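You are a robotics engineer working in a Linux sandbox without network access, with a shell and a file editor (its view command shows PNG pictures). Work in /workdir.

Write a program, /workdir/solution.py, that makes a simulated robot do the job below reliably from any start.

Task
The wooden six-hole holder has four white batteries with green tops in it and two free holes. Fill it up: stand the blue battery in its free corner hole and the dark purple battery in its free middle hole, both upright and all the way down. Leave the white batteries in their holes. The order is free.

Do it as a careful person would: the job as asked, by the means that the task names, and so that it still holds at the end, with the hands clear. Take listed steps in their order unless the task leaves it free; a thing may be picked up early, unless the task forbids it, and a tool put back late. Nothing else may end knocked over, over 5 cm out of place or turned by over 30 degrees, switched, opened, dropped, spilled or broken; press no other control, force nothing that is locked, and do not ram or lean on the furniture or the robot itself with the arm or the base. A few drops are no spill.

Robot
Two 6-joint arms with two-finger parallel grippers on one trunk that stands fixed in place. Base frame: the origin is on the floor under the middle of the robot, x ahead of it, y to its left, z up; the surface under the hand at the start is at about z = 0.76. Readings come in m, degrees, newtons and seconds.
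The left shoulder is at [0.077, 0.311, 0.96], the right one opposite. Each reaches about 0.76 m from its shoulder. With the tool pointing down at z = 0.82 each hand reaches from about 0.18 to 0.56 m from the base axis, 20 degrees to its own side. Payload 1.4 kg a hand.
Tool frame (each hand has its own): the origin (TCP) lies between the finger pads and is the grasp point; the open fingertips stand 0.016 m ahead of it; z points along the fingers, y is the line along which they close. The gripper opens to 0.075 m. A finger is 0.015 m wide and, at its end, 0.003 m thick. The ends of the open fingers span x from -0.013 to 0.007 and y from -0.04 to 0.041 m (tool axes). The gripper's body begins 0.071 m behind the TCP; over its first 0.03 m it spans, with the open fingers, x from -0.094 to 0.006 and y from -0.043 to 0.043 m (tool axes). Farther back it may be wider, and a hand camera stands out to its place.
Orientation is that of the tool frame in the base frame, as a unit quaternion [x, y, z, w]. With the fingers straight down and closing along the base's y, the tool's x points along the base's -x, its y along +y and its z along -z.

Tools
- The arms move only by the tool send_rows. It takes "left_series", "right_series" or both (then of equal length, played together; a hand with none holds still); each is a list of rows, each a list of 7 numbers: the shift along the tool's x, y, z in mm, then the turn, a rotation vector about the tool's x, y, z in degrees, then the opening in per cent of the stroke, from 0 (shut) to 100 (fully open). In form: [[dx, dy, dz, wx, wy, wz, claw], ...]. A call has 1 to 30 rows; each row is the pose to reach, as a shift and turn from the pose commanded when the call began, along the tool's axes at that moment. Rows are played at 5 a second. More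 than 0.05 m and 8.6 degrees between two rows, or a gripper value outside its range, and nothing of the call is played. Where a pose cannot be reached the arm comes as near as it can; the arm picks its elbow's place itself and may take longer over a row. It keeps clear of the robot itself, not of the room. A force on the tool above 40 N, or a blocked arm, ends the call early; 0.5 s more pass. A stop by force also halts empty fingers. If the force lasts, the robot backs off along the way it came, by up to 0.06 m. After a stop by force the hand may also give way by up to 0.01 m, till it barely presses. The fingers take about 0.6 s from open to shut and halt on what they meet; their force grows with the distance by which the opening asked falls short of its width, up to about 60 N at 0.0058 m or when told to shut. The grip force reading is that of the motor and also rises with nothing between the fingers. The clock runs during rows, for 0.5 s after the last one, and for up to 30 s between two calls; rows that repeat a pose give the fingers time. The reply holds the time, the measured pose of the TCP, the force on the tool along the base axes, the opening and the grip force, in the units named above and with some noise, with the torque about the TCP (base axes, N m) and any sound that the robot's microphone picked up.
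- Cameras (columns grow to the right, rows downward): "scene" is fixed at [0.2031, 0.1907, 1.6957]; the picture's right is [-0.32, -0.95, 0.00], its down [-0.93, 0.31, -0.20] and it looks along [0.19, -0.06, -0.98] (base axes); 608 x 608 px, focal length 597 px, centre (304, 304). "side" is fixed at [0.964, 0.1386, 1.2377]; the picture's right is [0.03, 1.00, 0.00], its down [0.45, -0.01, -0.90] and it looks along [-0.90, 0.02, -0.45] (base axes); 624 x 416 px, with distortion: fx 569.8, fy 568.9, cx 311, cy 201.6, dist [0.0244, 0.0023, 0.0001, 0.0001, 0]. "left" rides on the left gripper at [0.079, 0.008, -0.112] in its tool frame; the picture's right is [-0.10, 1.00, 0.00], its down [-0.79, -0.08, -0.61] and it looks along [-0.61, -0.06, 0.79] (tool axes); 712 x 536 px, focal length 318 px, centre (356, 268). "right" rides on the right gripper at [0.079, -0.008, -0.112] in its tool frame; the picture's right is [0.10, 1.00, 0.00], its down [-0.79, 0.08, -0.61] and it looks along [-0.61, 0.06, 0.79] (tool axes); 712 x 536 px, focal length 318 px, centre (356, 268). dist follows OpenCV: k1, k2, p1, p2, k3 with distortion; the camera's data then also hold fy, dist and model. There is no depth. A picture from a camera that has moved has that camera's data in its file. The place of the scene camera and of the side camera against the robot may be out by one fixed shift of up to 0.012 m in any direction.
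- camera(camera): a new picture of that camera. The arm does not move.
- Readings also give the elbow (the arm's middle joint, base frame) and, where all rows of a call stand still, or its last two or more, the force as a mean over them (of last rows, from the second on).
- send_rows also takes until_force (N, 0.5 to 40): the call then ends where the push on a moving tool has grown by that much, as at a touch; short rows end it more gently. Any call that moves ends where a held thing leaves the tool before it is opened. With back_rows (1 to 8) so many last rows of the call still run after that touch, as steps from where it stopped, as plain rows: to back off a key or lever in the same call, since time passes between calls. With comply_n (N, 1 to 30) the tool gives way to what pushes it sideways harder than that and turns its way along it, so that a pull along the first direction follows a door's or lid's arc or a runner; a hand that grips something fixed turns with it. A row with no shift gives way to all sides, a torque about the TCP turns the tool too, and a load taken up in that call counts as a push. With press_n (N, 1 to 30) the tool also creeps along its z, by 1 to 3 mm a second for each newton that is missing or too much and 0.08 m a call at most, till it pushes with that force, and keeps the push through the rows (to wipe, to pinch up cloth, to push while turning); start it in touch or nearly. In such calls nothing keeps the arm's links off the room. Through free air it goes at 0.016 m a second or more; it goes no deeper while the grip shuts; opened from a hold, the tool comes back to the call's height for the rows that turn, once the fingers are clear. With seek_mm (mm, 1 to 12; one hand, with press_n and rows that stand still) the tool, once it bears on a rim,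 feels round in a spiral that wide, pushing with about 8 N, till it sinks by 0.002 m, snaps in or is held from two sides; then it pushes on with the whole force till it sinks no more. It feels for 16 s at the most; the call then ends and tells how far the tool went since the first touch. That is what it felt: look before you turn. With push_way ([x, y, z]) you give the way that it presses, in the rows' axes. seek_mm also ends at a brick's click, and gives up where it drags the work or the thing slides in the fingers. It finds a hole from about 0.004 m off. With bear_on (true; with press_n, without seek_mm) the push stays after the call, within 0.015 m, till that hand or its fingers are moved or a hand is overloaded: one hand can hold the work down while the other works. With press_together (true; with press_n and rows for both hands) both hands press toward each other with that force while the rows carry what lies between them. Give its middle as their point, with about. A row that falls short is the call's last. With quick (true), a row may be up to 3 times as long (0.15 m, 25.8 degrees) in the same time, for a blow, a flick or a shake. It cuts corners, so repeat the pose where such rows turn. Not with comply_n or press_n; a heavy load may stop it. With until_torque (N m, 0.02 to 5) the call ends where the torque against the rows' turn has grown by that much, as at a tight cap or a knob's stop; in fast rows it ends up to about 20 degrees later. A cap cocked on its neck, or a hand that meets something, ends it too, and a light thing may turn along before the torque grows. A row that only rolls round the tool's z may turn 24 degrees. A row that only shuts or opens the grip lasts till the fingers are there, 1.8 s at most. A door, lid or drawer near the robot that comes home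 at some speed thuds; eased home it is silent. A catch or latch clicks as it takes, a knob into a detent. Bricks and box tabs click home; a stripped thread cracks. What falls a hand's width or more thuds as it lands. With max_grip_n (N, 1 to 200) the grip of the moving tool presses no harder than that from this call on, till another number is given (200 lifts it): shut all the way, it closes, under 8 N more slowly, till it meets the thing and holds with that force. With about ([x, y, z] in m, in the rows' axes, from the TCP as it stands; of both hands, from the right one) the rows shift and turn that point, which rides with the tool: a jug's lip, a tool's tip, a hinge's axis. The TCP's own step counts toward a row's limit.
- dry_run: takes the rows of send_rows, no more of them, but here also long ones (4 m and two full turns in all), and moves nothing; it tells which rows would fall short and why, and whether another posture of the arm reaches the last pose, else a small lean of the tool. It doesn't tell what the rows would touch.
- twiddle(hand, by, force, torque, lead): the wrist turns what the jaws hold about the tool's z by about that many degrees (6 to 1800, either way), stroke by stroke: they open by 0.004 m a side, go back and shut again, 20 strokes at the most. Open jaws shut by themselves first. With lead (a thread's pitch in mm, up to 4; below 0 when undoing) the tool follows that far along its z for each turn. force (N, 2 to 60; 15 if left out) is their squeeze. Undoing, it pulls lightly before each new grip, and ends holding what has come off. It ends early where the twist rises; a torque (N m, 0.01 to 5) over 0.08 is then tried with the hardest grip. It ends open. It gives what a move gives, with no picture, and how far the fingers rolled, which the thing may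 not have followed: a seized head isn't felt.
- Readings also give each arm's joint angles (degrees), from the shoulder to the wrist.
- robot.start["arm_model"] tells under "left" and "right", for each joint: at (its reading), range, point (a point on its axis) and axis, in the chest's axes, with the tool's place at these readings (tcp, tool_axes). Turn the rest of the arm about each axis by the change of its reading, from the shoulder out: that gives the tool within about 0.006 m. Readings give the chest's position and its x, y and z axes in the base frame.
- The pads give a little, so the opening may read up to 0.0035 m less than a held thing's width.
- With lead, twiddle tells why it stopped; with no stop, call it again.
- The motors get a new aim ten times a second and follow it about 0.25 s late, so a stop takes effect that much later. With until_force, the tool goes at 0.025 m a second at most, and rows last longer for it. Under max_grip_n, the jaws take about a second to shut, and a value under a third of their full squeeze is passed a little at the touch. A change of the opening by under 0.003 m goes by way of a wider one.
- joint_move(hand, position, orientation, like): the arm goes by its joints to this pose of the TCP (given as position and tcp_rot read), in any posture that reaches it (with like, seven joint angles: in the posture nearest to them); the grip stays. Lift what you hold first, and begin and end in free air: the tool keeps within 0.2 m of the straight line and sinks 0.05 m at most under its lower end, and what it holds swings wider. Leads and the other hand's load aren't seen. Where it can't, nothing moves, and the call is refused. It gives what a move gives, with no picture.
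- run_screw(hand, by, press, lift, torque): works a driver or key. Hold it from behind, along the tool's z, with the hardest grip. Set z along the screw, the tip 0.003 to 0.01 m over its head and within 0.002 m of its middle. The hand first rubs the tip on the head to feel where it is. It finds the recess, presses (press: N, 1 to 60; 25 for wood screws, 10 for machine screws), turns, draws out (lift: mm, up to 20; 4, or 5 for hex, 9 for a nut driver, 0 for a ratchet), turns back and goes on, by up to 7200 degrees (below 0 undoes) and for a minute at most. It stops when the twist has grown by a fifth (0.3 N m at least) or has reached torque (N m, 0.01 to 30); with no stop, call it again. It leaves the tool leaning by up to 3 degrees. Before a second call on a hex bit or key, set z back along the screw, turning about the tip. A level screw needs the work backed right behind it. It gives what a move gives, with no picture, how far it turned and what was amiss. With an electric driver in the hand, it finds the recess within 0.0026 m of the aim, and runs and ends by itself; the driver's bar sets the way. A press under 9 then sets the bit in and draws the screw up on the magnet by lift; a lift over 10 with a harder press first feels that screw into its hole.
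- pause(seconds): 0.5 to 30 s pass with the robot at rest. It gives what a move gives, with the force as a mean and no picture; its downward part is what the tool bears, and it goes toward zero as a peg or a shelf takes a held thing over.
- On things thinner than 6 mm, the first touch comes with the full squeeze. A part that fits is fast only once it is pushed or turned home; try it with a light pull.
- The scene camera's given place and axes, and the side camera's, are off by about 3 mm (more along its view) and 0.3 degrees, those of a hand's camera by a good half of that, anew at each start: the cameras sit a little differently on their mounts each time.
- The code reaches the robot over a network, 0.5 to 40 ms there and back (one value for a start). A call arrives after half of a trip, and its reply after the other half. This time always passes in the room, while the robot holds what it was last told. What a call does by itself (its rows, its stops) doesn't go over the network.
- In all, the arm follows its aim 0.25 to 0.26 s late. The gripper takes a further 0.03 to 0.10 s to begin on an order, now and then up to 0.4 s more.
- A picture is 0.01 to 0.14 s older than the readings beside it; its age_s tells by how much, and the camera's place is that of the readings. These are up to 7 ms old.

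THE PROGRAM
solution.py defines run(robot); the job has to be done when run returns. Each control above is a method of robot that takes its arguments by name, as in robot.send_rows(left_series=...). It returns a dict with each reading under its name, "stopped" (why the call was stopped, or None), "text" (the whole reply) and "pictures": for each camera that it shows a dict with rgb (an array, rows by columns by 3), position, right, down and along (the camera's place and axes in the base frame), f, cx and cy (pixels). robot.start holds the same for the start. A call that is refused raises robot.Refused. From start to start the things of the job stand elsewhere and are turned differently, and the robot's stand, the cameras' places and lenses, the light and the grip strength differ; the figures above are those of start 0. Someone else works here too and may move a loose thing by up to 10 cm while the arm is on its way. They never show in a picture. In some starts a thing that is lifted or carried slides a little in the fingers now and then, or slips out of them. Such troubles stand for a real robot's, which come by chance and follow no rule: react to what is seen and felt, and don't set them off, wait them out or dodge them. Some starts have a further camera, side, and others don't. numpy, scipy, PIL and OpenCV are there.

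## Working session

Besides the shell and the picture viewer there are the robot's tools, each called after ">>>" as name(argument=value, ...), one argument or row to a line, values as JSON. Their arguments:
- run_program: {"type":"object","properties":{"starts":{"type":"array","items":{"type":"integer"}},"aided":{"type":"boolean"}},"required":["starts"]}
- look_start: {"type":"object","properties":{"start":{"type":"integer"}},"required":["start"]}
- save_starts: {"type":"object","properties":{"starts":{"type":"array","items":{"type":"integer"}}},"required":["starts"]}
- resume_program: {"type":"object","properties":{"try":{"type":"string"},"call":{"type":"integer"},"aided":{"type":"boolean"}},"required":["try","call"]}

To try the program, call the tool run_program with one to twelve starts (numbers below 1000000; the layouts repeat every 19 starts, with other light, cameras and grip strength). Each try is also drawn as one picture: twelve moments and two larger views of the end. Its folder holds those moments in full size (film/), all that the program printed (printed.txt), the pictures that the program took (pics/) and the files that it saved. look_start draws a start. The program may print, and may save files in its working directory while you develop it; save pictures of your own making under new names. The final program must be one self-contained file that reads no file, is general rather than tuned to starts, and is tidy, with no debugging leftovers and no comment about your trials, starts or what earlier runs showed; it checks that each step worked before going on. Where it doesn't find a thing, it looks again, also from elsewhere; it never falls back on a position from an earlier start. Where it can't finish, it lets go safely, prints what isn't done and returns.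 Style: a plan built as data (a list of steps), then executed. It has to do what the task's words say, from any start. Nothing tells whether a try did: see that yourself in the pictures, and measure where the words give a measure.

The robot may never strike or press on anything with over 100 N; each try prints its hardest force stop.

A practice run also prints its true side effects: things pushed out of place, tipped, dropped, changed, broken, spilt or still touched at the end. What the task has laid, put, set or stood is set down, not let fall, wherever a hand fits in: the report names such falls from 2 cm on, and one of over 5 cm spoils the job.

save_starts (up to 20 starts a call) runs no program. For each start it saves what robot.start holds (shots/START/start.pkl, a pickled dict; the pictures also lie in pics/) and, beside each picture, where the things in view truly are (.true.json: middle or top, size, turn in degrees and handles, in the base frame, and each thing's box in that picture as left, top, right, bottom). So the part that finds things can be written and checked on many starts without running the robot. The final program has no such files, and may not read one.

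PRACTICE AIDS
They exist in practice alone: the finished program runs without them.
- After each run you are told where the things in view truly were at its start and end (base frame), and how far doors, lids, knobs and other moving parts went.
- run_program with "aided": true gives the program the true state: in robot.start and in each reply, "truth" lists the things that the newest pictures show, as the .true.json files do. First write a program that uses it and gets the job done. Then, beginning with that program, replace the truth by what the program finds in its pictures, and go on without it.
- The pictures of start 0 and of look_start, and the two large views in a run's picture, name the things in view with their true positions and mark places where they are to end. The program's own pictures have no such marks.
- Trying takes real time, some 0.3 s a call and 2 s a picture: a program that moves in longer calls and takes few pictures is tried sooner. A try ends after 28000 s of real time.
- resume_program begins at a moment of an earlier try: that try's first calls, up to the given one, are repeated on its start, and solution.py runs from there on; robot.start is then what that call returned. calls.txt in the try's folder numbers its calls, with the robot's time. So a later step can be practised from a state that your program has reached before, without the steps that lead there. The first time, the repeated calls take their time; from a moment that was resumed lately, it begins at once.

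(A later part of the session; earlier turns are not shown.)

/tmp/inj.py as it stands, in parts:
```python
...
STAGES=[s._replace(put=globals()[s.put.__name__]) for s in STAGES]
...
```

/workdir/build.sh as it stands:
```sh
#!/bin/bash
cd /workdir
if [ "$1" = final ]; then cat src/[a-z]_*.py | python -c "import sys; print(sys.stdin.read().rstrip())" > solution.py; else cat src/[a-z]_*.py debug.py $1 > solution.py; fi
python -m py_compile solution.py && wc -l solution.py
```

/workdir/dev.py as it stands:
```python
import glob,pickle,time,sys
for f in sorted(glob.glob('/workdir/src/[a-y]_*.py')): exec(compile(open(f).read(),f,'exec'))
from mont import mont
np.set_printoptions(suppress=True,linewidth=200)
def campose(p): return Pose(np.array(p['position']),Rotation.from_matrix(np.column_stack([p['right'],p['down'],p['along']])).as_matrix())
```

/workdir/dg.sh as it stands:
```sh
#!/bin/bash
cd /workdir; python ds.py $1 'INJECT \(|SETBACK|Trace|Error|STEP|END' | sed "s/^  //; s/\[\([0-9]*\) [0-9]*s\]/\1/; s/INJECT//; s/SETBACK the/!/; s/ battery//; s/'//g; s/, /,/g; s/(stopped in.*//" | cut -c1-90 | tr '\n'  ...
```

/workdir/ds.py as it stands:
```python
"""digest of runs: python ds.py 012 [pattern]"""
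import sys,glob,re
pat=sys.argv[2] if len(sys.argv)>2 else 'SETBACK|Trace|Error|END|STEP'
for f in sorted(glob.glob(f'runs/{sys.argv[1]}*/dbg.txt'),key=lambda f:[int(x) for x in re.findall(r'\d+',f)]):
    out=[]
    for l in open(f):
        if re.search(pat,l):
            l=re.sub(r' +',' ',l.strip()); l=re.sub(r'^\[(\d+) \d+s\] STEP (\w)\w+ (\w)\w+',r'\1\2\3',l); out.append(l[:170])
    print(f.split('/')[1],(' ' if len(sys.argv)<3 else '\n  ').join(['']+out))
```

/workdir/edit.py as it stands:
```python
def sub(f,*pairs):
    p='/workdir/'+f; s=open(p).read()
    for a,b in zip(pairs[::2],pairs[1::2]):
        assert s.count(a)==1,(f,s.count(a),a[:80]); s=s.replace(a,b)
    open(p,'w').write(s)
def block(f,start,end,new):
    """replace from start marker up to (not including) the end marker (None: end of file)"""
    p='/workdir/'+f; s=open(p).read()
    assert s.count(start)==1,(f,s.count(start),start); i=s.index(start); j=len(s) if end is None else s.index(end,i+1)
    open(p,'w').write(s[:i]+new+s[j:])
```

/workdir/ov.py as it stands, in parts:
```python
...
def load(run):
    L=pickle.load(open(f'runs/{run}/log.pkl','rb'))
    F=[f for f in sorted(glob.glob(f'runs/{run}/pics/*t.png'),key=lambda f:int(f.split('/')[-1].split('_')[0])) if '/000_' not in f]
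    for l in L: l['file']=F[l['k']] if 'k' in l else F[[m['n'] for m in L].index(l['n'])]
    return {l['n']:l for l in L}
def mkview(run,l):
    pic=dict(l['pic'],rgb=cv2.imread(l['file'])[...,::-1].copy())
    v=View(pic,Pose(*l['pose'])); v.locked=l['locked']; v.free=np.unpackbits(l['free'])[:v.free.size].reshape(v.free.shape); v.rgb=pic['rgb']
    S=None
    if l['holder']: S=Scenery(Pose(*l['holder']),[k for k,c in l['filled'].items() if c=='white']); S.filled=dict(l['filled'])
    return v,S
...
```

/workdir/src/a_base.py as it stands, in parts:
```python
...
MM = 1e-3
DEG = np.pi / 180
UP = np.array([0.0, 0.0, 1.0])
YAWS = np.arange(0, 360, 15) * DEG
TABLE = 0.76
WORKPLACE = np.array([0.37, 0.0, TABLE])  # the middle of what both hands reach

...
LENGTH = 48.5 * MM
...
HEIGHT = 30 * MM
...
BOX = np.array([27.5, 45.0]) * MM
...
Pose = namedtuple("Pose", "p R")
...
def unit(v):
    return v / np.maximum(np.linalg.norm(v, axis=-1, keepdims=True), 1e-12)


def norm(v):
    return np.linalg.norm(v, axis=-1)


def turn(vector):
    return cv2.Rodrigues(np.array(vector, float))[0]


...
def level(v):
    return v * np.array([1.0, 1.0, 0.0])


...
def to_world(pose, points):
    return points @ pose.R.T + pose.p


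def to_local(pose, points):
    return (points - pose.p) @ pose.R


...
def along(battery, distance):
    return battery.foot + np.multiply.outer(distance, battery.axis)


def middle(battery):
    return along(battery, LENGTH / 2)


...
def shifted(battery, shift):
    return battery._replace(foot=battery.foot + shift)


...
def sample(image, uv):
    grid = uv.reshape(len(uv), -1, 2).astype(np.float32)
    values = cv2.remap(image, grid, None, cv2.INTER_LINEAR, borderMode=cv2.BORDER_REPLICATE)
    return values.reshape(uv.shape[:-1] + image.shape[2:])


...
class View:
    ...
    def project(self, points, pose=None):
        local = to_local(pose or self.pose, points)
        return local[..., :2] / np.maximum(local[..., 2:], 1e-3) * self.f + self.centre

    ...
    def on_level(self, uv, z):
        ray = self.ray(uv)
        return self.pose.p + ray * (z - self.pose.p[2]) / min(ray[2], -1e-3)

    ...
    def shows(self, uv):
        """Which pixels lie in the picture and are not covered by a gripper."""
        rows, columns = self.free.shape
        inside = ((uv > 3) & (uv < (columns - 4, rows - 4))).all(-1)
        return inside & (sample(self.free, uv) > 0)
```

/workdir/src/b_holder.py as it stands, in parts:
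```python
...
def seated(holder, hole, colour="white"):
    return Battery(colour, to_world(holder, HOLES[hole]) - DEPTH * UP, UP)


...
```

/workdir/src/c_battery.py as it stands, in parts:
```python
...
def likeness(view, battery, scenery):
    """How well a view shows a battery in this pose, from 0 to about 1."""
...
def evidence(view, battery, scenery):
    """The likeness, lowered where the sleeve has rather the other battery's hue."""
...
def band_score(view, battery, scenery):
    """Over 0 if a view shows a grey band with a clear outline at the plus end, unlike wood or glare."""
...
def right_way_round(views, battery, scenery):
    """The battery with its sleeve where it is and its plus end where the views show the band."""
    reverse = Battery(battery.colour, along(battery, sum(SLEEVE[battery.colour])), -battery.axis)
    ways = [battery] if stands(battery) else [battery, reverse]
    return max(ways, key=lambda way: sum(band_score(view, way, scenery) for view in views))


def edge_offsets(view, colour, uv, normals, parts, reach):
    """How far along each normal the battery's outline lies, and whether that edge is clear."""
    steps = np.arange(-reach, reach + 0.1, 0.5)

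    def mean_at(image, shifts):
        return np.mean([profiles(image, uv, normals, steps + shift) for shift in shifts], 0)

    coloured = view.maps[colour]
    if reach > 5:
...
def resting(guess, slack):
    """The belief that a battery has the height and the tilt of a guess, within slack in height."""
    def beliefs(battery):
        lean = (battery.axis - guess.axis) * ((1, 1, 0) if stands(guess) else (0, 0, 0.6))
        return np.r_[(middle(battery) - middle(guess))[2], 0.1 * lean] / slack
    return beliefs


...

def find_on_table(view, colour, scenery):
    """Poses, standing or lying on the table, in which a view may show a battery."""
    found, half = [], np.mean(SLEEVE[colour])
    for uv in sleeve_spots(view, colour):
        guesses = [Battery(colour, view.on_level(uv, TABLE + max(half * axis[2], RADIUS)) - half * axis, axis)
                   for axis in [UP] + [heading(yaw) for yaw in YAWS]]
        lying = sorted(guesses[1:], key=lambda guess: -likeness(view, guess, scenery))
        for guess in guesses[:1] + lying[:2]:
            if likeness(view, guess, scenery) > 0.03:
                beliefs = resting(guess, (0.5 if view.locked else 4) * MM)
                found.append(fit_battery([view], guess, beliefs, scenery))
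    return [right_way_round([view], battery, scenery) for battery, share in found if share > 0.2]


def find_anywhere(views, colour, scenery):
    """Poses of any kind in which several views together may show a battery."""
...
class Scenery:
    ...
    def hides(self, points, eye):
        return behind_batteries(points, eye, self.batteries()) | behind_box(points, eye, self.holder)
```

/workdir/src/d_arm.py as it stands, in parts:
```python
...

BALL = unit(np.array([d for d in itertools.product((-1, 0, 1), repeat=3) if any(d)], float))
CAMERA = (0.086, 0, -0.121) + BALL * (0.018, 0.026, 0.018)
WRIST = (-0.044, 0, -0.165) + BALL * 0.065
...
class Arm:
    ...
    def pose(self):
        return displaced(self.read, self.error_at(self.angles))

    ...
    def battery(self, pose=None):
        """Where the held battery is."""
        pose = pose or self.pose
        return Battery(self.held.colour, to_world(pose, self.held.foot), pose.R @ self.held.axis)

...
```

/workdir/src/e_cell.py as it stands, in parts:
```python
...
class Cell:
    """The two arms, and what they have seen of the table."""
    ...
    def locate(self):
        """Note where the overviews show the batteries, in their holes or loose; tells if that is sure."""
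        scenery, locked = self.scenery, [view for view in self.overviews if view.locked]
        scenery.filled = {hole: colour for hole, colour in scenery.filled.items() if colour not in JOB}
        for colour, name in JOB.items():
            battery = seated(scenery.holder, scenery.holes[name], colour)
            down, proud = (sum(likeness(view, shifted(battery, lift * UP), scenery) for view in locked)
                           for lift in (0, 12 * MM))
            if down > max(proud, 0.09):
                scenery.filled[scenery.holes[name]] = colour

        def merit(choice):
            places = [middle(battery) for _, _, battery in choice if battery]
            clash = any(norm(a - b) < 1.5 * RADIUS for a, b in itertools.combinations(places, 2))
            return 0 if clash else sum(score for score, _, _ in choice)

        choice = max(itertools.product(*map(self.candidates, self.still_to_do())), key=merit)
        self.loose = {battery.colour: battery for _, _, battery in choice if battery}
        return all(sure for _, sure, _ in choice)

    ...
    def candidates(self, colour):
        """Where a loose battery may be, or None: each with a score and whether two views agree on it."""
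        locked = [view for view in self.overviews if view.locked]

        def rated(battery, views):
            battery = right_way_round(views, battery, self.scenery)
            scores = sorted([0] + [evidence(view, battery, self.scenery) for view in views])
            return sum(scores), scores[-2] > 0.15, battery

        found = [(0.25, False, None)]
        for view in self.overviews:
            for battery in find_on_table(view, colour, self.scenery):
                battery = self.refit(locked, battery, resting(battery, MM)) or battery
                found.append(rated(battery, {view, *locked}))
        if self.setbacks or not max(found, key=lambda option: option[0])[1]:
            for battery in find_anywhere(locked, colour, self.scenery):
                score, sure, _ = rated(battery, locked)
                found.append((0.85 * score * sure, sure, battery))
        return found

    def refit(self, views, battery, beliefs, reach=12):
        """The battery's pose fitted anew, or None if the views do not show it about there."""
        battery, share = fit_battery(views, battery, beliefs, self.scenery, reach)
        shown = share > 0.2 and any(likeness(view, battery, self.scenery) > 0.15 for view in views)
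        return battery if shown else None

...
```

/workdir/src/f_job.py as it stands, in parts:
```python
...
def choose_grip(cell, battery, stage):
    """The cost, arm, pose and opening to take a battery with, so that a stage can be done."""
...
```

```bash
cd /workdir && python - <<'E'
from edit import *
sub('src/c_battery.py','''def edge_offsets(view''','''def shown_seated(views, battery, scenery):
    """Whether the views show a battery's sleeve, band and bright cap where they are when it is right down."""
    down, proud = (sum(likeness(view, shifted(battery, lift * UP), scenery) for view in views) for lift in (0, 12 * MM))
    cap, brightness = along(battery, LENGTH) + 5 * MM * level(BALL), []
    for view in views:
        uv = view.project(cap)
        brightness.extend(sample(view.maps["pale"], uv)[view.shows(uv) & ~scenery.hides(cap, view.pose.p)])
    return (down > max(proud, 0.09) and sum(brightness) > 0.7 * len(brightness)
            and sum(band_score(view, battery, scenery) for view in views) > 0)


def edge_offsets(view''')
sub('src/e_cell.py','''            battery = seated(scenery.holder, scenery.holes[name], colour)
            down, proud = (sum(likeness(view, shifted(battery, lift * UP), scenery) for view in locked)
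                           for lift in (0, 12 * MM))
            if down > max(proud, 0.09):
''','''            if shown_seated(locked, seated(scenery.holder, scenery.holes[name], colour), scenery):
''')
sub('src/d_arm.py','''BALL = unit(np.array([d for d in itertools.product((-1, 0, 1), repeat=3) if any(d)], float))
''','')
sub('src/a_base.py','''TABLE = 0.76
''','''BALL = np.array([d / np.linalg.norm(d) for d in itertools.product((-1, 0, 1), repeat=3) if any(d)])
TABLE = 0.76
''')
E
awk -F'[][ ]' '$2>=74 && $2<=131' runs/020_start106/dbg.txt | grep -vE "look" | cut -c1-200 | sed 's/  */ /g'
```

```text
[75 132s] sight blue foot [417.6 47.2 767.3] axis [ 0.5 57.3 -0.1] ERR [-0.6 0.1 0.2] truetilt 90 
[76 134s] mv l 3 [-1.1 1.1 3.9 -0. 0.1 0.1 54. ] {'until_force': 16} -> [405.5 86.4 774.9] F [1.6 0.7 3.7] w 41.1 
[76 134s] INJECT ('slide', 'blue', 'set_on_table', -1.5, -9)
[77 135s] mv l 4 [ 8.1 -7.2 -8.8 1.2 -8.9 0.3 54. ] {} -> [405.9 84.1 776.4] F [ 0.7 1.1 -1. ] w 41.1 
[78 136s] mv l 2 [0. 0. 0. 0. 0. 0. 0.] {} -> [406.5 84.4 776.4] F [ 2.7 0.4 -0.2] w 12.9 
[78 136s] STEP set_on_table blue
[79 144s] mv r 30 [ -1.9 -30.4 -13.5 -22.1 6.1 -112. 100. ] {} -> [ 279.8 -110.3 920.5] F [3.8 4.5 1.1] w 75.1 
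[80 147s] mv r 11 [ 7.7 3.3 -3.5 -3.1 -4.9 -33.7 100. ] {} -> [ 277.2 -116.9 923.4] F [1.4 2.4 0.9] w 75.1 
[80 147s] watcher [ 285.2 -116.9 924.3] yaw 305 lean -15 cam-spot [ -75.4 -217.4 226.9] goal [419.9 19.5 801.2] yaw 70 lean -59 cpu 0.9
[81 154s] mv l 30 [ 46.7 -7.4 -12.8 17.4 20.4 114.4 0. ] {} -> [409.4 46.8 801.2] F [ 8.4 -2.2 -3.1] w 12.9 
[82 158s] mv l 21 [-15.4 -26.1 4.6 12.2 -10.3 74.7 0. ] {} -> [409.2 20.3 820.5] F [ 3.9 -0.9 -2.3] w 12.9 
[84 158s] sight blue foot [416.2 19.2 781.1] axis [-1.7 -9.1 56.5] ERR [ 0. -0.9 -0.2] truetilt 10 held [31. -0.1 26.3] [-50.6 0.2 -26.9]
[85 160s] mv l 4 [18.1 -3.8 11.2 -0.3 -8.9 -0.3 0. ] {'until_force': 16} -> [408.2 18.1 809.6] F [-0.4 -1. 1.9] w 12.9 
[87 160s] sight blue foot [414.8 11.9 772.4] axis [-0. -1.8 57.3] ERR [ 0.4 -0. -0.7] truetilt 1 held [32.6 0. 24.3] [-52.5 -0. -23. ]
[88 162s] mv l 4 [ 7.1 3.7 2.9 -0.3 -1.7 0.9 0. ] {'until_force': 16} -> [409.2 18.9 808. ] F [-6.5 0.3 6. ] w 12.9 
[90 162s] sight blue foot [415.8 13. 770.5] axis [ 0.5 -0.6 57.3] ERR [ 0.7 1.6 -1.5] truetilt 0 held [34.3 0. 25.8] [-51.9 -0. -24.2]
[91 165s] mv l 10 [13.2 -3.9 5.6 -0.1 -0.3 0.2 0. ] {'until_force': 16} -> [409.6 18.7 806.3] F [-7.7 0.4 12.2] w 12.9 
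[93 165s] sight blue foot [416.2 13.2 769.4] axis [ 0.7 -0.7 57.3] ERR [ 0.2 1.8 -1.6] truetilt 1 held [34.3 0. 25.8] [-51.9 -0. -24.2]
[94 168s] mv l 9 [ 0.6 0.4 0.3 -0.1 0. 0. 0. ] {'until_force': 16} -> [410.1 18.4 806.5] F [-2. 1.3 12.4] w 12.9 
[96 168s] sight blue foot [416.7 13.2 769.6] axis [ 0.6 -0.7 57.3] ERR [ 0.7 1.8 -2.4] truetilt 1 held [34.3 -0.1 24.9] [-52.1 0.3 -23.9]
[97 171s] mv l 9 [-0. 0.6 0.1 0.1 -0.2 -0.2 0. ] {'until_force': 16} -> [411.3 18.3 806.9] F [-2.9 -0.3 12.5] w 12.9 
[99 171s] sight blue foot [417.9 12.8 770.1] axis [ 1. -0.5 57.3] ERR [ 1. 1.5 -1.9] truetilt 1 held [34.3 -0.1 24.9] [-52.1 0.3 -23.9]
[99 171s] SETBACK the blue battery has not come to rest on the table
[100 173s] mv l 5 [-35.2 8.3 -14.4 -0.5 0.3 0.4 0. ] {} -> [410.6 18.9 811.1] F [-0.5 -0.5 -2.5] w 12.9 
[101 178s] mv r 23 [ 5. 25.8 -59.6 25. -8. 75. 100. ] {} -> [ 259.7 -152.3 976.7] F [2.6 1. 2.2] w 75.1 
[105 178s] sight blue foot [417.1 12. 773.1] axis [ 2.3 2. 57.2] ERR [ 0.7 1.8 -1.9] truetilt 1 held [34.3 -0.1 24.9] [-52.1 0.3 -23.9]
[105 178s] SURVEY (array([329.1, -56.3, 790. ]), np.float64(-1.1), {1: 'purple'}) []
[105 178s] SETBACK there is no way to go on with the blue battery
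[106 181s] mv l 4 [-5.9 0.9 -2.6 0. 0.1 0.1 0. ] {} -> [412. 18.5 818.4] F [ 0.1 -0.5 -1.8] w 12.9 
[107 182s] mv r 3 [ 0.5 -1.2 3.4 -0.1 1.1 0.2 100. ] {} -> [ 260.7 -153.3 973.4] F [-1.2 -0.7 -0.2] w 75.1 
[111 182s] sight blue foot [418.4 11.1 780.3] axis [ 0.6 2.7 57.2] ERR [ 0.3 1.2 -0.7] truetilt 1 held [32.9 0.2 23.3] [-52.6 -0. -22.8]
[111 182s] SURVEY (array([329.1, -56.3, 790. ]), np.float64(-1.1), {1: 'purple'}) []
[111 182s] SETBACK there is no way to go on with the blue battery
[112 184s] mv l 3 [ 2. -0.3 0.9 0.1 -0. 0. 0. ] {} -> [412.3 18.5 818.6] F [ 0.8 -1.1 -1.1] w 12.9 
[113 186s] mv r 3 [ -2.8 2.6 -5.4 -0.3 -1.4 -0.4 100. ] {} -> [ 259.2 -152.5 976.7] F [ 1.4 0.1 -0.2] w 75.1 
[117 186s] sight blue foot [418.3 11.4 780.4] axis [ 2.4 1.2 57.2] ERR [ 1. 0.9 -1.6] truetilt 1 held [33. 0.4 23.6] [-52.5 -0. -22.9]
[117 186s] SURVEY (array([329.1, -56.3, 790. ]), np.float64(-1.1), {1: 'purple'}) []
[117 186s] SETBACK there is no way to go on with the blue battery
[118 188s] mv l 3 [ 0.1 0.1 0.1 -0. -0. 0.1 0. ] {} -> [413.4 17.9 818.8] F [ 0.6 0.6 -1. ] w 12.9 
[118 188s] STEP put_aside
[119 192s] mv l 11 [33. -6.1 13.9 0.4 0. -1.1 0. ] {'until_force': 16} -> [414.4 17.2 808.2] F [-5.4 1. 8.9] w 12.9 
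[120 193s] mv l 1 [-20. 4.7 -7.5 -0.7 -0.2 0.7 0. ] {} -> [415.1 16.5 810.6] F [ 5.1 -0.5 0.8] w 12.9 
[121 194s] mv l 2 [ 0. 0. 0. 0. 0. 0. 30.5] {} -> [414.8 16.6 810.8] F [ 2.3 -0.3 1.6] w 22.9 
[122 197s] mv l 10 [-51. 4.7 -22.3 -0.4 0. 0.5 30.5] {} -> [414.4 17.8 856.7] F [-0.7 -0.2 -2.4] w 22.9 
[123 203s] mv l 27 [ -85.9 -187.1 -117.2 -48.3 36.1 -44.2 30.5] {} -> [261.4 151.8 979.3] F [ 1.1 -0.1 1.6] w 22.9 
[124 204s] mv l 2 [ 0. 0. 0. 0. 0. 0. 100.] {} -> [260.5 152.5 978.5] F [ 1.4 0.4 -0.3] w 74.7 
[125 205s] mv r 3 [ 1.5 0.2 5.2 -0.3 1.1 -0.1 100. ] {} -> [ 259.8 -152. 975.1] F [-0.1 -0.7 0.5] w 75.1 
[128 210s] mv r 14 [-81.5 -33.8 58.3 9.3 19.4 24.4 100. ] {} -> [ 352.8 -104. 961.8] F [-3.9 -2.5 -1.4] w 75.1 
[129 214s] mv l 14 [-75.2 33.6 65.7 -9.3 21.5 -23.1 100. ] {} -> [350.1 107.2 960.5] F [-5.6 5. -2.7] w 74.7 
[131 214s] SURVEY (array([329.1, -56.3, 790. ]), np.float64(-1.1), {1: 'purple'}) ['blue foot [421.4 9. 760. ] axis [ 0.2 0.1 57.3] ERR [ 0.2 -0. -0. ] truetilt 0']
[131 214s] grip 2.0 left [421.6 9. 808.5] yaw 105 lean -15 0.0375 cpu 3.5
[131 214s] STEP pick_up blue
[131 214s] grip 1.9 left [421.6 9. 808.5] yaw 180 lean -15 0.0375 cpu 3.2
```

```bash
cd /workdir && grep -c shown_seated src/*.py; ./build.sh && sed -n 19,24p runs/020_start104/calls.txt | cut -c1-150
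```

```text
src/a_base.py:0
src/b_holder.py:0
src/c_battery.py:1
src/d_arm.py:0
src/e_cell.py:1
src/f_job.py:0
1754 solution.py
19 41.2 s send_rows
20 42.7 s send_rows
21 46.2 s send_rows
22 49.0 s send_rows
23 50.3 s send_rows
24 54.3 s send_rows
```

>>> resume_program(
  try="020_start104",
  call=24,
  aided=true,
)

```text
start 104: the program ran to its end; ended at 418 s after 222 calls; force stops 0; side effects: none; picture: runs/021_start104/film.png
truly, at the start (base frame, m): zinc carbon battery middle [0.46, 0.075, 0.767], turned -180.0 degrees; wooden battery holder front left hole top [0.388, -0.085, 0.763], turned 90.0 degrees; alkaline battery middle [0.473, -0.107, 0.785], turned -45.0 degrees; wooden battery holder front middle hole top [0.388, -0.055, 0.763], turned 90.0 degrees; propeller middle [0.392, 0.44, 0.826], turned to -0.0 degrees (shut 0.0, open 360.0); rechargeable battery middle [0.358, -0.085, 0.788], turned 90.0 degrees; motor rig second spring contact middle [0.394, 0.372, 0.775], slid to -0.0 (shut 0.0, open 0.004); motor test rig middle [0.41, 0.4, 0.801], turned 90.0 degrees; rechargeable battery middle [0.358, -0.055, 0.788], turned 90.0 degrees; motor switch middle [0.445, 0.433, 0.795], turned to -0.0 degrees (shut 0.0, open 34.0); wooden battery holder middle [0.373, -0.055, 0.775], turned 90.0 degrees; wooden panel middle [0.28, 0.59, 0.763], turned 93.0 degrees; rechargeable battery middle [0.358, -0.025, 0.788], turned 90.0 degrees; rechargeable battery middle [0.388, -0.025, 0.788], turned 90.0 degrees; motor rig first spring contact middle [0.446, 0.342, 0.775], slid to -0.0 (shut 0.0, open 0.004); first label right end middle [0.533, -0.204, 0.76], turned to -0.0 degrees (shut -150.0, open 150.0)
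truly, at the end (base frame, m): zinc carbon battery middle [0.385, -0.085, 0.788], turned -15.0 degrees; wooden battery holder front left hole top [0.384, -0.085, 0.763], turned 93.0 degrees; alkaline battery middle [0.382, -0.055, 0.788], turned 145.0 degrees; wooden battery holder front middle hole top [0.382, -0.055, 0.763], turned 93.0 degrees; rechargeable battery middle [0.354, -0.086, 0.789], turned 96.0 degrees; rechargeable battery middle [0.352, -0.056, 0.789], turned 91.0 degrees; rechargeable battery middle [0.351, -0.027, 0.788], turned 99.0 degrees; square wooden frame middle [0.376, 0.123, 0.761], turned 90.0 degrees; wooden battery holder middle [0.367, -0.055, 0.775], turned 93.0 degrees; rechargeable battery middle [0.381, -0.025, 0.788], turned 96.0 degrees; motor rig second spring contact middle [0.394, 0.372, 0.775], slid to -0.0 (shut 0.0, open 0.004); propeller middle [0.392, 0.44, 0.826], turned to -0.0 degrees (shut 0.0, open 360.0); first label right end middle [0.533, -0.204, 0.76], turned to -0.0 degrees (shut -150.0, open 150.0); motor test rig middle [0.41, 0.4, 0.801], turned 90.0 degrees; paper label middle [0.533, -0.226, 0.76], turned 90.0 degrees; first label left end middle [0.533, -0.248, 0.76], turned to -0.0 degrees (shut -150.0, open 150.0)
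truly, parts that move: propeller turns from 0 (shut) to 360 (open) degrees: -0 at the start, -0 to -0 on the way, -0 at the end; motor rig second spring contact slides from 0 (shut) to 4 (open) mm: -0 at the start, -0 to -0 on the way, -0 at the end; motor switch turns from 0 (shut) to 34 (open) degrees: -0 at the start, -0 to -0 on the way, -0 at the end; motor rig first spring contact slides from 0 (shut) to 4 (open) mm: -0 at the start, -0 to -0 on the way, -0 at the end; first label right end turns from -150 (shut) to 150 (open) degrees: -0 at the start, -0 to -0 on the way, -0 at the end; first label left end turns from -150 (shut) to 150 (open) degrees: -0 at the start, -0 to -0 on the way, -0 at the end; second label left end turns from -150 (shut) to 150 (open) degrees: -0 at the start, -0 to -0 on the way, -0 at the end; fourth label right end turns from -150 (shut) to 150 (open) degrees: -0 at the start, -0 to -0 on the way, -0 at the end
Setback: there is no way to go on with the purple battery.
Setback: the blue battery is not where it was.
Setback: the purple battery cannot be put down as it is held.
Setback: the purple battery has slid in the fingers.
Setback: the purple battery has slid in the fingers.
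Setback: the purple battery has slid in the fingers.
Done: the purple battery is down in the middle hole.
Done: the blue battery is down in the corner hole.
```

```bash
cd /workdir && ./dg.sh 021; grep -E "sight purple|SURVEY|grip|SETB" runs/021_start104/dbg.txt | sed 's/  */ /g; s/SURVEY ([^{]*//' | cut -c1-170 | tail -42
```

```text
021_start104  6 !re is no way to go on with the purple 10pb 15 ! blue is not where it was 20pb 34sb 51pb 67ib 90pp 108lp 108 ! purple cannot be put down as it is held 114 ! purple has slid in the fingers 120lp 133 ! purple has slid in the fingers 139 ! purple has slid in the fingers 140 STEP put_aside 153pp 168sp 188pp 202ip 222 END cpu 71.48925777 
[6 57s] {}) ['purple foot [400.7 -58.4 793. ] axis [-56.9 -4.4 4.8] ERR [-1.7 6.1 -1.9] truetilt 90', 'blue foot [467.3 47.8 767.4] axis [ 1. 57.3 -0.1] ERR [0.2 0.8 0.4]
[6 57s] SETBACK there is no way to go on with the purple battery
[10 65s] {}) ['purple foot [369.8 -74.9 807.4] axis [ 42.2 30.1 -24.3] ERR [10.7 4.7 -0.2] truetilt 90', 'blue foot [467. 47.7 767.4] axis [ 0.6 57.3 -0.4] ERR [-0.2 0.7 
[10 65s] grip 0.9 left [467.4 88.7 777.2] yaw 269 lean 31 0.0375 cpu 0.6
[10 65s] grip 0.9 left [467.4 88.7 777.2] yaw 269 lean 31 0.0375 cpu 0.6
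[15 85s] SETBACK the blue battery is not where it was
[20 100s] {}) ['purple foot [372.2 -71.4 803.5] axis [ 47.7 27.8 -15.3] ERR [15.4 7.2 -0.2] truetilt 90', 'blue foot [441.4 -13.4 767.1] axis [ 2.5 57.2 -0.2] ERR [ 0.4 -
[20 100s] grip 2.0 left [443.7 27.6 777. ] yaw 263 lean 31 0.024999999999999998 cpu 0.4
[20 100s] grip 2.0 left [443.7 27.6 777. ] yaw 263 lean 31 0.0405 cpu 0.4
[51 152s] grip 2.3 left [470.7 -36.1 808.5] yaw 150 lean -30 0.0375 cpu 2.6
[90 212s] {0: 'blue'}) ['purple foot [376. -74.9 814.6] axis [ 35.5 30.5 -33.1] ERR [13.7 4.8 3.2] truetilt 90']
[90 212s] grip 5.8 left [396.6 -57.2 811.1] yaw 41 lean -35 0.022 cpu 2.9
[90 212s] grip 5.8 left [396.6 -57.2 811.1] yaw 41 lean -35 0.022 cpu 2.9
[94 232s] sight purple foot [371.1 -71.9 814.4] axis [ 40. 24.5 -32.9] ERR [10.8 5.3 3.1] truetilt 90 
[100 238s] sight purple foot [365.4 -74.3 814.1] axis [ 39.7 25.1 -32.9] ERR [5. 3.1 2.8] truetilt 90 
[104 241s] sight purple foot [364.9 -74.1 814.3] axis [ 40.1 24.3 -32.9] ERR [4.6 3. 2.9] truetilt 90 
[108 246s] SETBACK the purple battery cannot be put down as it is held
[114 254s] SETBACK the purple battery has slid in the fingers
[120 258s] sight purple foot [362. -66.9 840.9] axis [50.2 26.9 -6.3] ERR [ 9.5 4.9 -1.9] truetilt 84 held [-20. -0.4 24. ] [ 50.8 0.1 -26.6]
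[120 258s] {0: 'blue'}) []
[124 269s] sight purple foot [455.5 -40.5 796.2] axis [20.2 53.6 -0.9] ERR [ 4.2 10.4 -0.2] truetilt 90 held [-19. -0.1 23. ] [ 51. 1.7 -26. ]
[127 271s] sight purple foot [453.3 -31.2 777.6] axis [14.5 55.4 1.2] ERR [ 2.8 11.2 0.1] truetilt 91 held [-19.1 0.3 23.1] [ 50.6 -0.2 -26.8]
[130 274s] sight purple foot [451.1 -32.6 771.1] axis [16.2 54.9 0.7] ERR [ 2.4 10.5 0.4] truetilt 91 held [-19.2 0. 23.3] [ 50.5 0.2 -27.1]
[133 276s] SETBACK the purple battery has slid in the fingers
[139 282s] SETBACK the purple battery has slid in the fingers
[153 309s] {0: 'blue'}) ['purple foot [463.1 2.3 767.1] axis [-16.8 -54.8 -0.5] ERR [ 0.2 0.5 -0.2] truetilt 90']
[153 309s] grip 10.0 right [453.1 -37.2 776.8] yaw 93 lean 31 0.034 cpu 0.5
[153 309s] grip 7.1 right [453.1 -37.2 776.8] yaw 93 lean 31 0.034 cpu 0.5
[158 326s] sight purple foot [463.3 2.2 766.9] axis [-17.3 -54.6 -0.4] ERR [ 0.2 0.5 -0.3] truetilt 90 
[162 329s] sight purple foot [463.3 2.3 766.8] axis [-17.3 -54.6 -0.5] ERR [ 0.2 0.6 -0.4] truetilt 90 
[165 331s] sight purple foot [463.3 2.3 766.7] axis [-17.3 -54.6 -0.7] ERR [ 0.2 0.6 -0.6] truetilt 90 
[173 349s] sight purple foot [466.5 -65.8 785.3] axis [ 1.3 -0.3 57.3] ERR [0. 3.1 2.3] truetilt 1 held [26.2 0.2 29.9] [-47.4 -0.3 -32.2]
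[176 351s] sight purple foot [466.2 -65.3 771.3] axis [ 1. -2.3 57.2] ERR [-0.3 3.8 3.3] truetilt 1 held [26.1 0.2 29.6] [-46.6 -0.3 -33.3]
[179 353s] sight purple foot [468.2 -64.3 764.1] axis [-0. -1.7 57.3] ERR [0.2 3.1 3.1] truetilt 3 held [26.1 0.2 29.5] [-45.8 -0.3 -34.4]
[182 355s] sight purple foot [472.3 -61.5 764.2] axis [-0.8 -1.2 57.3] ERR [-0.4 2.5 3.2] truetilt 4 held [26.4 0.2 29.2] [-45.8 -0.3 -34.5]
[185 358s] sight purple foot [477.5 -58.9 763.9] axis [-1.9 -1.5 57.2] ERR [-0.9 2.3 2.9] truetilt 4 held [26.6 0.1 29. ] [-45.6 -0.3 -34.7]
[188 363s] grip 2.0 right [476.7 -59.5 808.5] yaw 195 lean -15 0.0375 cpu 3.1
[193 379s] sight purple foot [478.2 -63.5 760. ] axis [-0.2 0. 57.3] ERR [ 0.7 0.4 -0. ] truetilt 0 
[196 382s] sight purple foot [478.1 -62.9 760.5] axis [ 0.2 0.3 57.3] ERR [0.7 1.1 0.5] truetilt 0 
[199 384s] sight purple foot [477.9 -62.9 760.7] axis [ 0.3 0.4 57.3] ERR [0.7 1.2 0.7] truetilt 0 
[206 394s] sight purple foot [393.9 -57.9 809.8] axis [ 0.1 0.9 57.3] ERR [ 0.3 -0. 0.8] truetilt 1 held [11.5 -0.3 44.7] [-14.2 0.6 -55.5]
[222 417s] {1: 'purple', 0: 'blue'}) []
```

View /workdir/runs/021_start104/film.png

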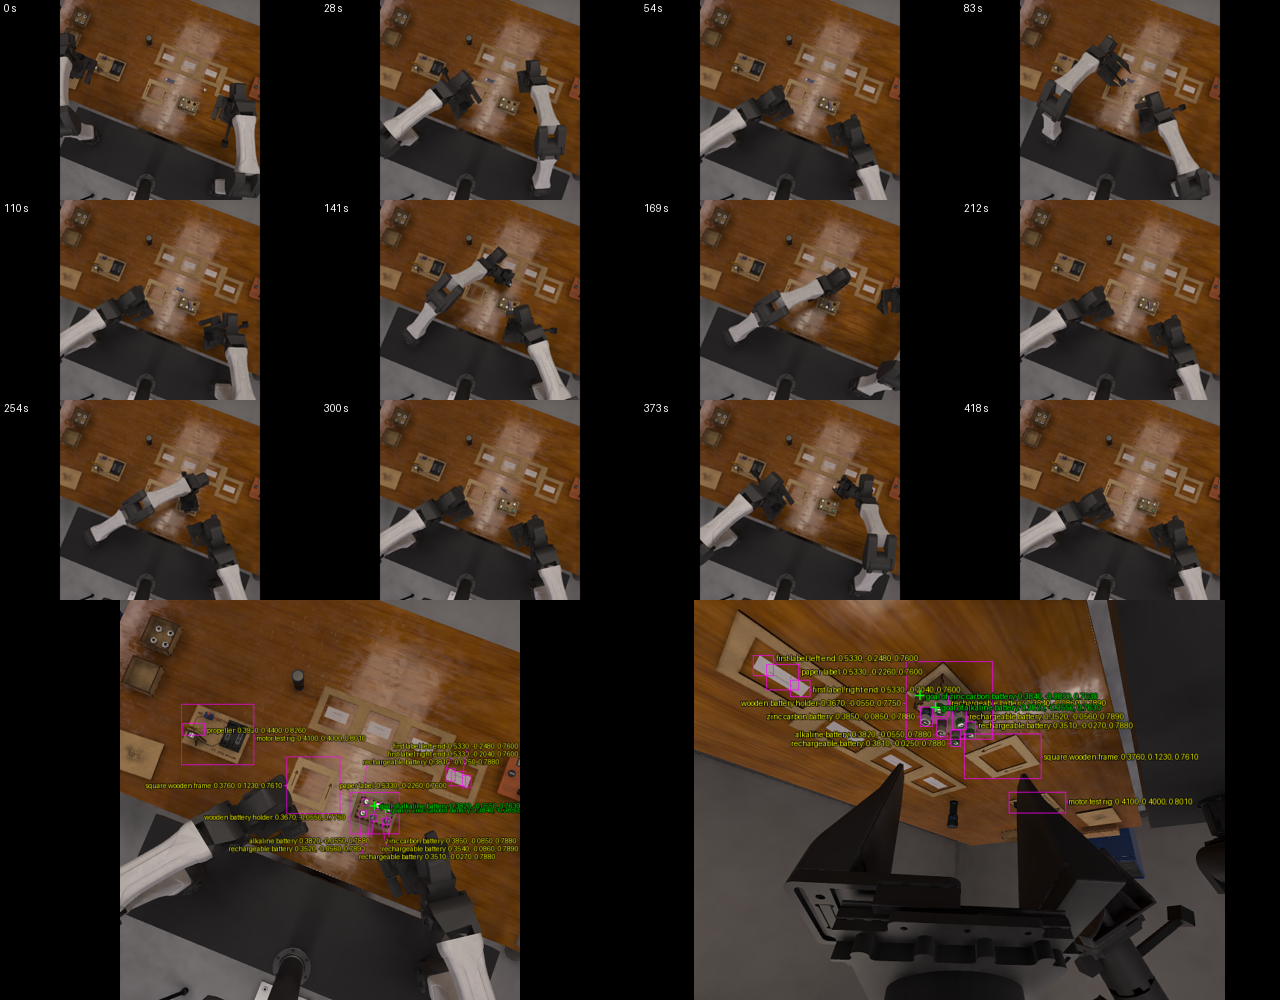

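```bash
cd /workdir && python - <<'E'
from edit import *
sub('src/c_battery.py','''def find_on_table(view, colour, scenery):
    """Poses, standing or lying on the table, in which a view may show a battery."""''','''def find_resting(view, colour, scenery, floor):
    """Poses, standing or lying at the height of a floor, in which a view may show a battery."""''',
'view.on_level(uv, TABLE + max(half','view.on_level(uv, floor + max(half')
sub('src/e_cell.py','find_on_table(view, colour, self.scenery)','find_resting(view, colour, self.scenery, TABLE)')
E
cat > t42.py <<'E'
from ov import *
np.set_printoptions(precision=1)
ims=[]
for run,ns,col in (('020_start104',(25,26),'purple'),('021_start104',(9,10),'purple'),('021_start104',(89,90),'purple')):
    L=load(run); vs=[mkview(run,L[n]) for n in ns]; S=vs[-1][1]; vs=[v for v,_ in vs]
    if ns[0]>80: S.filled[0]='blue'
    c=Cell.__new__(Cell); c.scenery=S; c.overviews=vs; c.setbacks=1
    T=L[ns[1]]['truth'];H=Pose(np.array(T['H']['centre'])+15*MM*UP,turn((T['H']['yaw']-90)*DEG*UP)); t=to_world(S.holder,to_local(H,np.array(T[col]['centre'])))
    print(run,[L[n]['file'] for n in ns])
    for v in vs:
        for b in find_resting(v,col,S,TABLE+HEIGHT):
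            b=c.refit(vs,b,resting(b,MM)) or b; b=right_way_round(vs,b,S)
            print('  h',np.round([evidence(w,b,S) for w in vs],2).tolist(),b.axis/DEG,(along(b,25*MM)-t)/MM)
    for sc,sure,b in c.candidates(col):
        if b: print('  c',round(sc,2),sure,b.axis/DEG,(along(b,25*MM)-t)/MM)
E
python t42.py
```

```text
020_start104 ['runs/020_start104/pics/032_left.png', 'runs/020_start104/pics/033_right.png']
  h [0.3400000035762787, 0.23999999463558197] [-34.  -46.1  -0. ] [13.5  2.  -0.2]
  h [0.46000000834465027, 0.23000000417232513] [-31.7 -47.7  -0.1] [13.   0.4 -0.5]
  h [0.0, 0.0] [-0.   0.  57.3] [-192.3   69.4   18. ]
  h [0.03999999910593033, 0.0] [ -1.6 -57.3  -0. ] [-192.8   51.1   -0. ]
  h [0.029999999329447746, 0.0] [ -1.5 -57.3   0. ] [-194.9  -30.4   -0. ]
  h [0.019999999552965164, 0.0] [ -1.5 -57.3   0. ] [-195.  -36.   -0.]
  h [0.029999999329447746, 0.0] [-0.  -0.  57.3] [-193.    41.2   18. ]
  h [0.05000000074505806, 0.0] [ 1.4 57.3  0. ] [-193.2   34.4   -0. ]
  h [0.07000000029802322, 0.0] [ 1.4 57.3 -0. ] [-193.1   28.6    0. ]
  h [0.0, 0.09000000357627869] [ 0.  -0.  57.3] [ 0.5 -5.9 18. ]
  h [0.5299999713897705, 0.6299999952316284] [-52.2 -23.5   0.1] [-2.  -0.7 -0.2]
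  h [0.3499999940395355, 0.28999999165534973] [-33.4 -46.5  -0. ] [ 5.6 -9.4 -0.3]
  c 0.0 False [-0.  -0.  57.3] [-201.6   36.9  -12. ]
  c 0.0 False [ -1.4 -57.3   0. ] [-193.3   20.4  -30. ]
  c 0.07 False [ -1.7 -57.3   0. ] [-195.8  -69.4  -30. ]
  c 0.03 False [ 1.3 57.3 -0. ] [-195.8  -66.9  -30. ]
  c 0.02 False [-0.  -0.  57.3] [-193.7    8.6  -12. ]
  c 0.09 False [ -1.5 -57.3   0. ] [-194.1  -10.   -30. ]
  c 0.0 False [ 2.5 57.2 -0. ] [-202.4    0.5  -30. ]
  c 0.0 False [-27.1 -50.5   0. ] [ 36.3  12.7 -30. ]
  c 0.55 True [-33.7 -46.4  -0.1] [ 6.  -9.  -0.9]
  c 0.96 True [-51.9 -24.3   2.1] [ 2.2  2.7 -4.3]
021_start104 ['runs/021_start104/pics/042_left.png', 'runs/021_start104/pics/043_right.png']
  h [0.3499999940395355, 0.09000000357627869] [-43.5 -37.3   0.1] [12.1  3.8  0.1]
  h [0.5400000214576721, 0.6000000238418579] [-52.1 -23.9   0.2] [-1.6 -0.4  0. ]
  h [0.07999999821186066, 0.0] [46.2 33.9  0. ] [-153.3   11.8    0. ]
  h [0.05000000074505806, 0.0] [-0.  -0.  57.3] [-192.5   40.6   18. ]
  h [0.05000000074505806, 0.0] [ 1.5 57.3 -0. ] [-192.8   27.6    0. ]
  h [0.0, 0.0] [ -0.2 -57.3   0. ] [-203.4 -172.5    0. ]
  h [0.0, 0.0] [ -1.2 -57.3   0. ] [-203.4 -150.9    0. ]
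  h [0.0, 0.12999999523162842] [ 0.  -0.  57.3] [ -6.9 -12.6  18. ]
  h [0.5400000214576721, 0.6000000238418579] [-52.1 -23.9   0.2] [-1.6 -0.4  0. ]
  h [0.5400000214576721, 0.6000000238418579] [-52.1 -23.8   0.2] [-1.6 -0.4  0. ]
  c 0.17 False [57.2  3.4 -0. ] [-134.7  -26.2  -30. ]
  c 0.05 False [-0.1 -0.  57.3] [-193.3    9.1  -12. ]
  c 0.09 False [ -1.4 -57.3   0. ] [-193.8  -14.8  -30. ]
  c 0.0 False [-0.  -0.  57.3] [-203.3 -186.5  -12. ]
  c 0.0 False [ -0.7 -57.3   0. ] [-204.6 -235.5  -30. ]
  c 0.09 False [ -1.8 -57.3   0. ] [-198.2 -222.1  -30. ]
  c 0.27 False [ 0.  -0.  57.3] [ 20.5  10.6 -12. ]
  c 0.68 True [ 42.2  30.1 -24.3] [10.7  4.7 -0.2]
  c 0.59 True [-46.8 -29.2  15.3] [9.3 3.2 2.2]
021_start104 ['runs/021_start104/pics/138_left.png', 'runs/021_start104/pics/139_right.png']
  h [0.09000000357627869, 0.07000000029802322] [ 0.  -0.  57.3] [ 4.1 -3.3 18. ]
  h [0.0, 0.25] [-20.1  53.7  -0. ] [20.  -0.6 -0.2]
  h [0.0, 0.25] [-20.6  53.5  -0. ] [20.1 -0.5 -0.2]
  h [0.0, 0.0] [ 0.1  0.  57.3] [-199.5   79.4   18. ]
  h [0.10000000149011612, 0.0] [-0.4 57.3  0. ] [-199.9   64.7    0. ]
  h [0.12999999523162842, 0.0] [-0.7 57.3 -0. ] [-200.   66.    0.]
  h [0.0, 0.14000000059604645] [ 0.  -0.  57.3] [ -8.2 -13.9  18. ]
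  h [0.4699999988079071, 0.6399999856948853] [-52.2 -23.6   0. ] [-1.8 -0.8  0. ]
  h [0.46000000834465027, 0.6399999856948853] [-52.2 -23.5   0.1] [-1.7 -0.7  0. ]
  c 0.02 False [-0.  -0.  57.3] [-191.7   15.9  -12. ]
  c 0.09 False [ -0.9 -57.3   0. ] [-192.1   -9.7  -30. ]
  c 0.06 False [ -0.8 -57.3   0. ] [-192.1   -7.2  -30. ]
  c 0.2 False [  1.2 -57.3  -0. ] [-45.9  53.2 -30. ]
  c 0.0 False [-2.2 57.3  0. ] [-200.5   34.6  -30. ]
  c 0.32 True [  1.5 -20.3  53.5] [ 4.2 -1.8  8.9]
  c 0.51 True [ 35.5  30.5 -33.1] [13.7  4.8  3.2]
```

```bash
cd /workdir && python - <<'E'
from edit import *
block('src/e_cell.py','        found = [(0.25, False, None)]','    def refit(','''        def resting_at(floor):
            return [rated(self.refit(locked, battery, resting(battery, MM)) or battery, {view, *locked})
                    for view in self.overviews for battery in find_resting(view, colour, self.scenery, floor)]

        found = [(0.25, False, None)] + resting_at(TABLE)
        if self.setbacks or not max(found, key=lambda option: option[0])[1]:
            odd = [rated(battery, locked) for battery in find_anywhere(locked, colour, self.scenery)]
            odd += [option for option in resting_at(TABLE + HEIGHT)
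                    if (abs(to_local(self.scenery.holder, middle(option[2]))[:2]) < BOX).all()]
            found += [(0.85 * score, sure, battery) for score, sure, battery in odd if sure]
        return found

''')
E
python t42.py | grep -v "^  h" | grep -v False; sed -n '/def candidates/,/def refit/p' src/e_cell.py
```

```text
020_start104 ['runs/020_start104/pics/032_left.png', 'runs/020_start104/pics/033_right.png']
  c 0.55 True [-33.7 -46.4  -0.1] [ 6.  -9.  -0.9]
  c 0.96 True [-51.9 -24.3   2.1] [ 2.2  2.7 -4.3]
  c 0.5 True [-34.  -46.1  -0. ] [13.5  2.  -0.2]
  c 0.59 True [-31.7 -47.7  -0.1] [13.   0.4 -0.5]
  c 0.99 True [-52.2 -23.5   0.1] [-2.  -0.7 -0.2]
  c 0.54 True [-33.4 -46.5  -0. ] [ 5.6 -9.4 -0.3]
021_start104 ['runs/021_start104/pics/042_left.png', 'runs/021_start104/pics/043_right.png']
  c 0.68 True [ 42.2  30.1 -24.3] [10.7  4.7 -0.2]
  c 0.59 True [-46.8 -29.2  15.3] [9.3 3.2 2.2]
  c 0.97 True [-52.1 -23.9   0.2] [-1.6 -0.4  0. ]
  c 0.97 True [-52.1 -23.9   0.2] [-1.6 -0.4  0. ]
  c 0.97 True [-52.1 -23.8   0.2] [-1.6 -0.4  0. ]
021_start104 ['runs/021_start104/pics/138_left.png', 'runs/021_start104/pics/139_right.png']
  c 0.32 True [  1.5 -20.3  53.5] [ 4.2 -1.8  8.9]
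  c 0.51 True [ 35.5  30.5 -33.1] [13.7  4.8  3.2]
  c 0.95 True [-52.2 -23.6   0. ] [-1.8 -0.8  0. ]
  c 0.94 True [-52.2 -23.5   0.1] [-1.7 -0.7  0. ]
    def candidates(self, colour):
        """Where a loose battery may be, or None: each with a score and whether two views agree on it."""
        locked = [view for view in self.overviews if view.locked]

        def rated(battery, views):
            battery = right_way_round(views, battery, self.scenery)
            scores = sorted([0] + [evidence(view, battery, self.scenery) for view in views])
            return sum(scores), scores[-2] > 0.15, battery

        def resting_at(floor):
            return [rated(self.refit(locked, battery, resting(battery, MM)) or battery, {view, *locked})
                    for view in self.overviews for battery in find_resting(view, colour, self.scenery, floor)]

        found = [(0.25, False, None)] + resting_at(TABLE)
        if self.setbacks or not max(found, key=lambda option: option[0])[1]:
            odd = [rated(battery, locked) for battery in find_anywhere(locked, colour, self.scenery)]
            odd += [option for option in resting_at(TABLE + HEIGHT)
                    if (abs(to_local(self.scenery.holder, middle(option[2]))[:2]) < BOX).all()]
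            found += [(0.85 * score, sure, battery) for score, sure, battery in odd if sure]
        return found

    def refit(self, views, battery, beliefs, reach=12):
```

```bash
cd /workdir && ./build.sh && cat > t43.py <<'E'
from ov import *
np.set_printoptions(precision=1)
run='021_start104'; L=load(run)
class R: start=pickle.load(open('runs/020_start104/start.pkl','rb'))
c=Cell(R)
for ns in ((9,10),(89,90)):
    vs=[mkview(run,L[n]) for n in ns]; c.scenery=vs[-1][1]; c.overviews=[v for v,_ in vs]; c.setbacks=1
    t=time.time(); print(c.locate(),c.scenery.filled,{k:(b.foot/MM,b.axis/DEG) for k,b in c.loose.items()},round(time.time()-t,1))
    for s in STAGES:
        t=time.time(); r=choose_grip(c,c.loose['purple'],s); print(round(r[0],1),r[1] and (r[1].hand,r[2].p/MM,r[3]),round(time.time()-t,1))
E
python t43.py
```

```text
1755 solution.py
True {np.int64(2): 'white', np.int64(3): 'white', np.int64(4): 'white', np.int64(5): 'white'} {'purple': (array([398.7, -56.4, 796.9]), array([-52.1, -23.9,   0.2])), 'blue': (array([467. ,  47.7, 767.4]), array([ 0.6, 57.3, -0.4]))} 6.5
4.3 ('right', array([378.2, -69.8, 808.1]), np.float64(0.07150000000000001)) 7.5
5.0 ('left', array([361.9, -74.4, 807.1]), np.float64(0.0435)) 0.3
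inf None 0.2
True {np.int64(2): 'white', np.int64(3): 'white', np.int64(4): 'white', np.int64(5): 'white', 0: 'blue'} {'purple': (array([398.7, -56.9, 797. ]), array([-52.2, -23.6,   0. ]))} 3.2
4.4 ('right', array([378.1, -70.2, 808.1]), np.float64(0.07150000000000001)) 7.4
8.9 ('left', array([360.8, -71.8, 807. ]), np.float64(0.0495)) 0.3
inf None 0.1
```

```bash
cd /workdir && ./build.sh && rm -rf bak/src_022 && cp -r src bak/src_022
```

```text
1755 solution.py
```

>>> resume_program(
  try="020_start104",
  call=24,
  aided=true,
)

```text
start 104: the program ran to its end; ended at 1047 s after 425 calls; force stops 0; side effects: nimh tipped; nimh was pushed out of place; holder was pushed out of place; nimh was pushed out of place; picture: runs/022_start104/film.png
truly, at the start (base frame, m): zinc carbon battery middle [0.46, 0.075, 0.767], turned -180.0 degrees; wooden battery holder front left hole top [0.388, -0.085, 0.763], turned 90.0 degrees; alkaline battery middle [0.473, -0.107, 0.785], turned -45.0 degrees; wooden battery holder front middle hole top [0.388, -0.055, 0.763], turned 90.0 degrees; propeller middle [0.392, 0.44, 0.826], turned to -0.0 degrees (shut 0.0, open 360.0); rechargeable battery middle [0.358, -0.085, 0.788], turned 90.0 degrees; motor rig second spring contact middle [0.394, 0.372, 0.775], slid to -0.0 (shut 0.0, open 0.004); motor test rig middle [0.41, 0.4, 0.801], turned 90.0 degrees; rechargeable battery middle [0.358, -0.055, 0.788], turned 90.0 degrees; motor switch middle [0.445, 0.433, 0.795], turned to -0.0 degrees (shut 0.0, open 34.0); wooden battery holder middle [0.373, -0.055, 0.775], turned 90.0 degrees; wooden panel middle [0.28, 0.59, 0.763], turned 93.0 degrees; rechargeable battery middle [0.358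, -0.025, 0.788], turned 90.0 degrees; rechargeable battery middle [0.388, -0.025, 0.788], turned 90.0 degrees; motor rig first spring contact middle [0.446, 0.342, 0.775], slid to -0.0 (shut 0.0, open 0.004); first label right end middle [0.533, -0.204, 0.76], turned to -0.0 degrees (shut -150.0, open 150.0)
truly, at the end (base frame, m): zinc carbon battery middle [0.46, 0.075, 0.767], turned -180.0 degrees; wooden battery holder front left hole top [0.376, -0.086, 0.763], turned 50.0 degrees; alkaline battery middle [0.359, -0.061, 0.797], turned -71.0 degrees; wooden battery holder front middle hole top [0.395, -0.063, 0.763], turned 50.0 degrees; motor rig first spring contact middle [0.446, 0.342, 0.775], slid to -0.0 (shut 0.0, open 0.004); motor rig second spring contact middle [0.394, 0.372, 0.775], slid to -0.0 (shut 0.0, open 0.004); propeller middle [0.392, 0.44, 0.826], turned to -0.0 degrees (shut 0.0, open 360.0); square wooden frame middle [0.376, 0.123, 0.761], turned 90.0 degrees; motor test rig middle [0.41, 0.4, 0.801], turned 90.0 degrees; rechargeable battery middle [0.299, -0.114, 0.767], turned 138.0 degrees; first label left end middle [0.533, -0.248, 0.76], turned to -0.0 degrees (shut -150.0, open 150.0); motor switch middle [0.445, 0.433, 0.795], turned to -0.0 degrees (shut 0.0, open 34.0); paper label middle [0.533, -0.226, 0.76], turned 90.0 degrees; first label right end middle [0.533, -0.204, 0.76], turned to -0.0 degrees (shut -150.0, open 150.0); rechargeable battery middle [0.372, -0.043, 0.789], turned 130.0 degrees; torch head middle [0.61, 0.25, 0.821], turned 90.0 degrees
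truly, parts that move: propeller turns from 0 (shut) to 360 (open) degrees: -0 at the start, -0 to -0 on the way, -0 at the end; motor rig second spring contact slides from 0 (shut) to 4 (open) mm: -0 at the start, -0 to -0 on the way, -0 at the end; motor switch turns from 0 (shut) to 34 (open) degrees: -0 at the start, -0 to -0 on the way, -0 at the end; motor rig first spring contact slides from 0 (shut) to 4 (open) mm: -0 at the start, -0 to -0 on the way, -0 at the end; first label right end turns from -150 (shut) to 150 (open) degrees: -0 at the start, -0 to -0 on the way, -0 at the end; first label left end turns from -150 (shut) to 150 (open) degrees: -0 at the start, -0 to -0 on the way, -0 at the end; second label left end turns from -150 (shut) to 150 (open) degrees: -0 at the start, -0 to -0 on the way, -0 at the end; second label right end turns from -150 (shut) to 150 (open) degrees: -0 at the start, -0 to -0 on the way, -0 at the end
Setback: the purple battery is not in the fingers.
Setback: the holder is not to be seen.
Setback: the holder is not to be seen.
Setback: the holder is not to be seen.
Setback: the holder is not to be seen.
Setback: the holder is not to be seen.
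Setback: the holder is not to be seen.
Setback: the holder is not to be seen.
Setback: the holder is not to be seen.
Setback: the holder is not to be seen.
Setback: the holder is not to be seen.
Setback: the holder is not to be seen.
Setback: the holder is not to be seen.
Setback: the holder is not to be seen.
Setback: the holder is not to be seen.
Setback: the holder is not to be seen.
Setback: the holder is not to be seen.
Setback: the holder is not to be seen.
Setback: the holder is not to be seen.
Setback: the holder is not to be seen.
Not done: the purple battery is not down in the middle hole.
Not done: the blue battery is not down in the corner hole.
```

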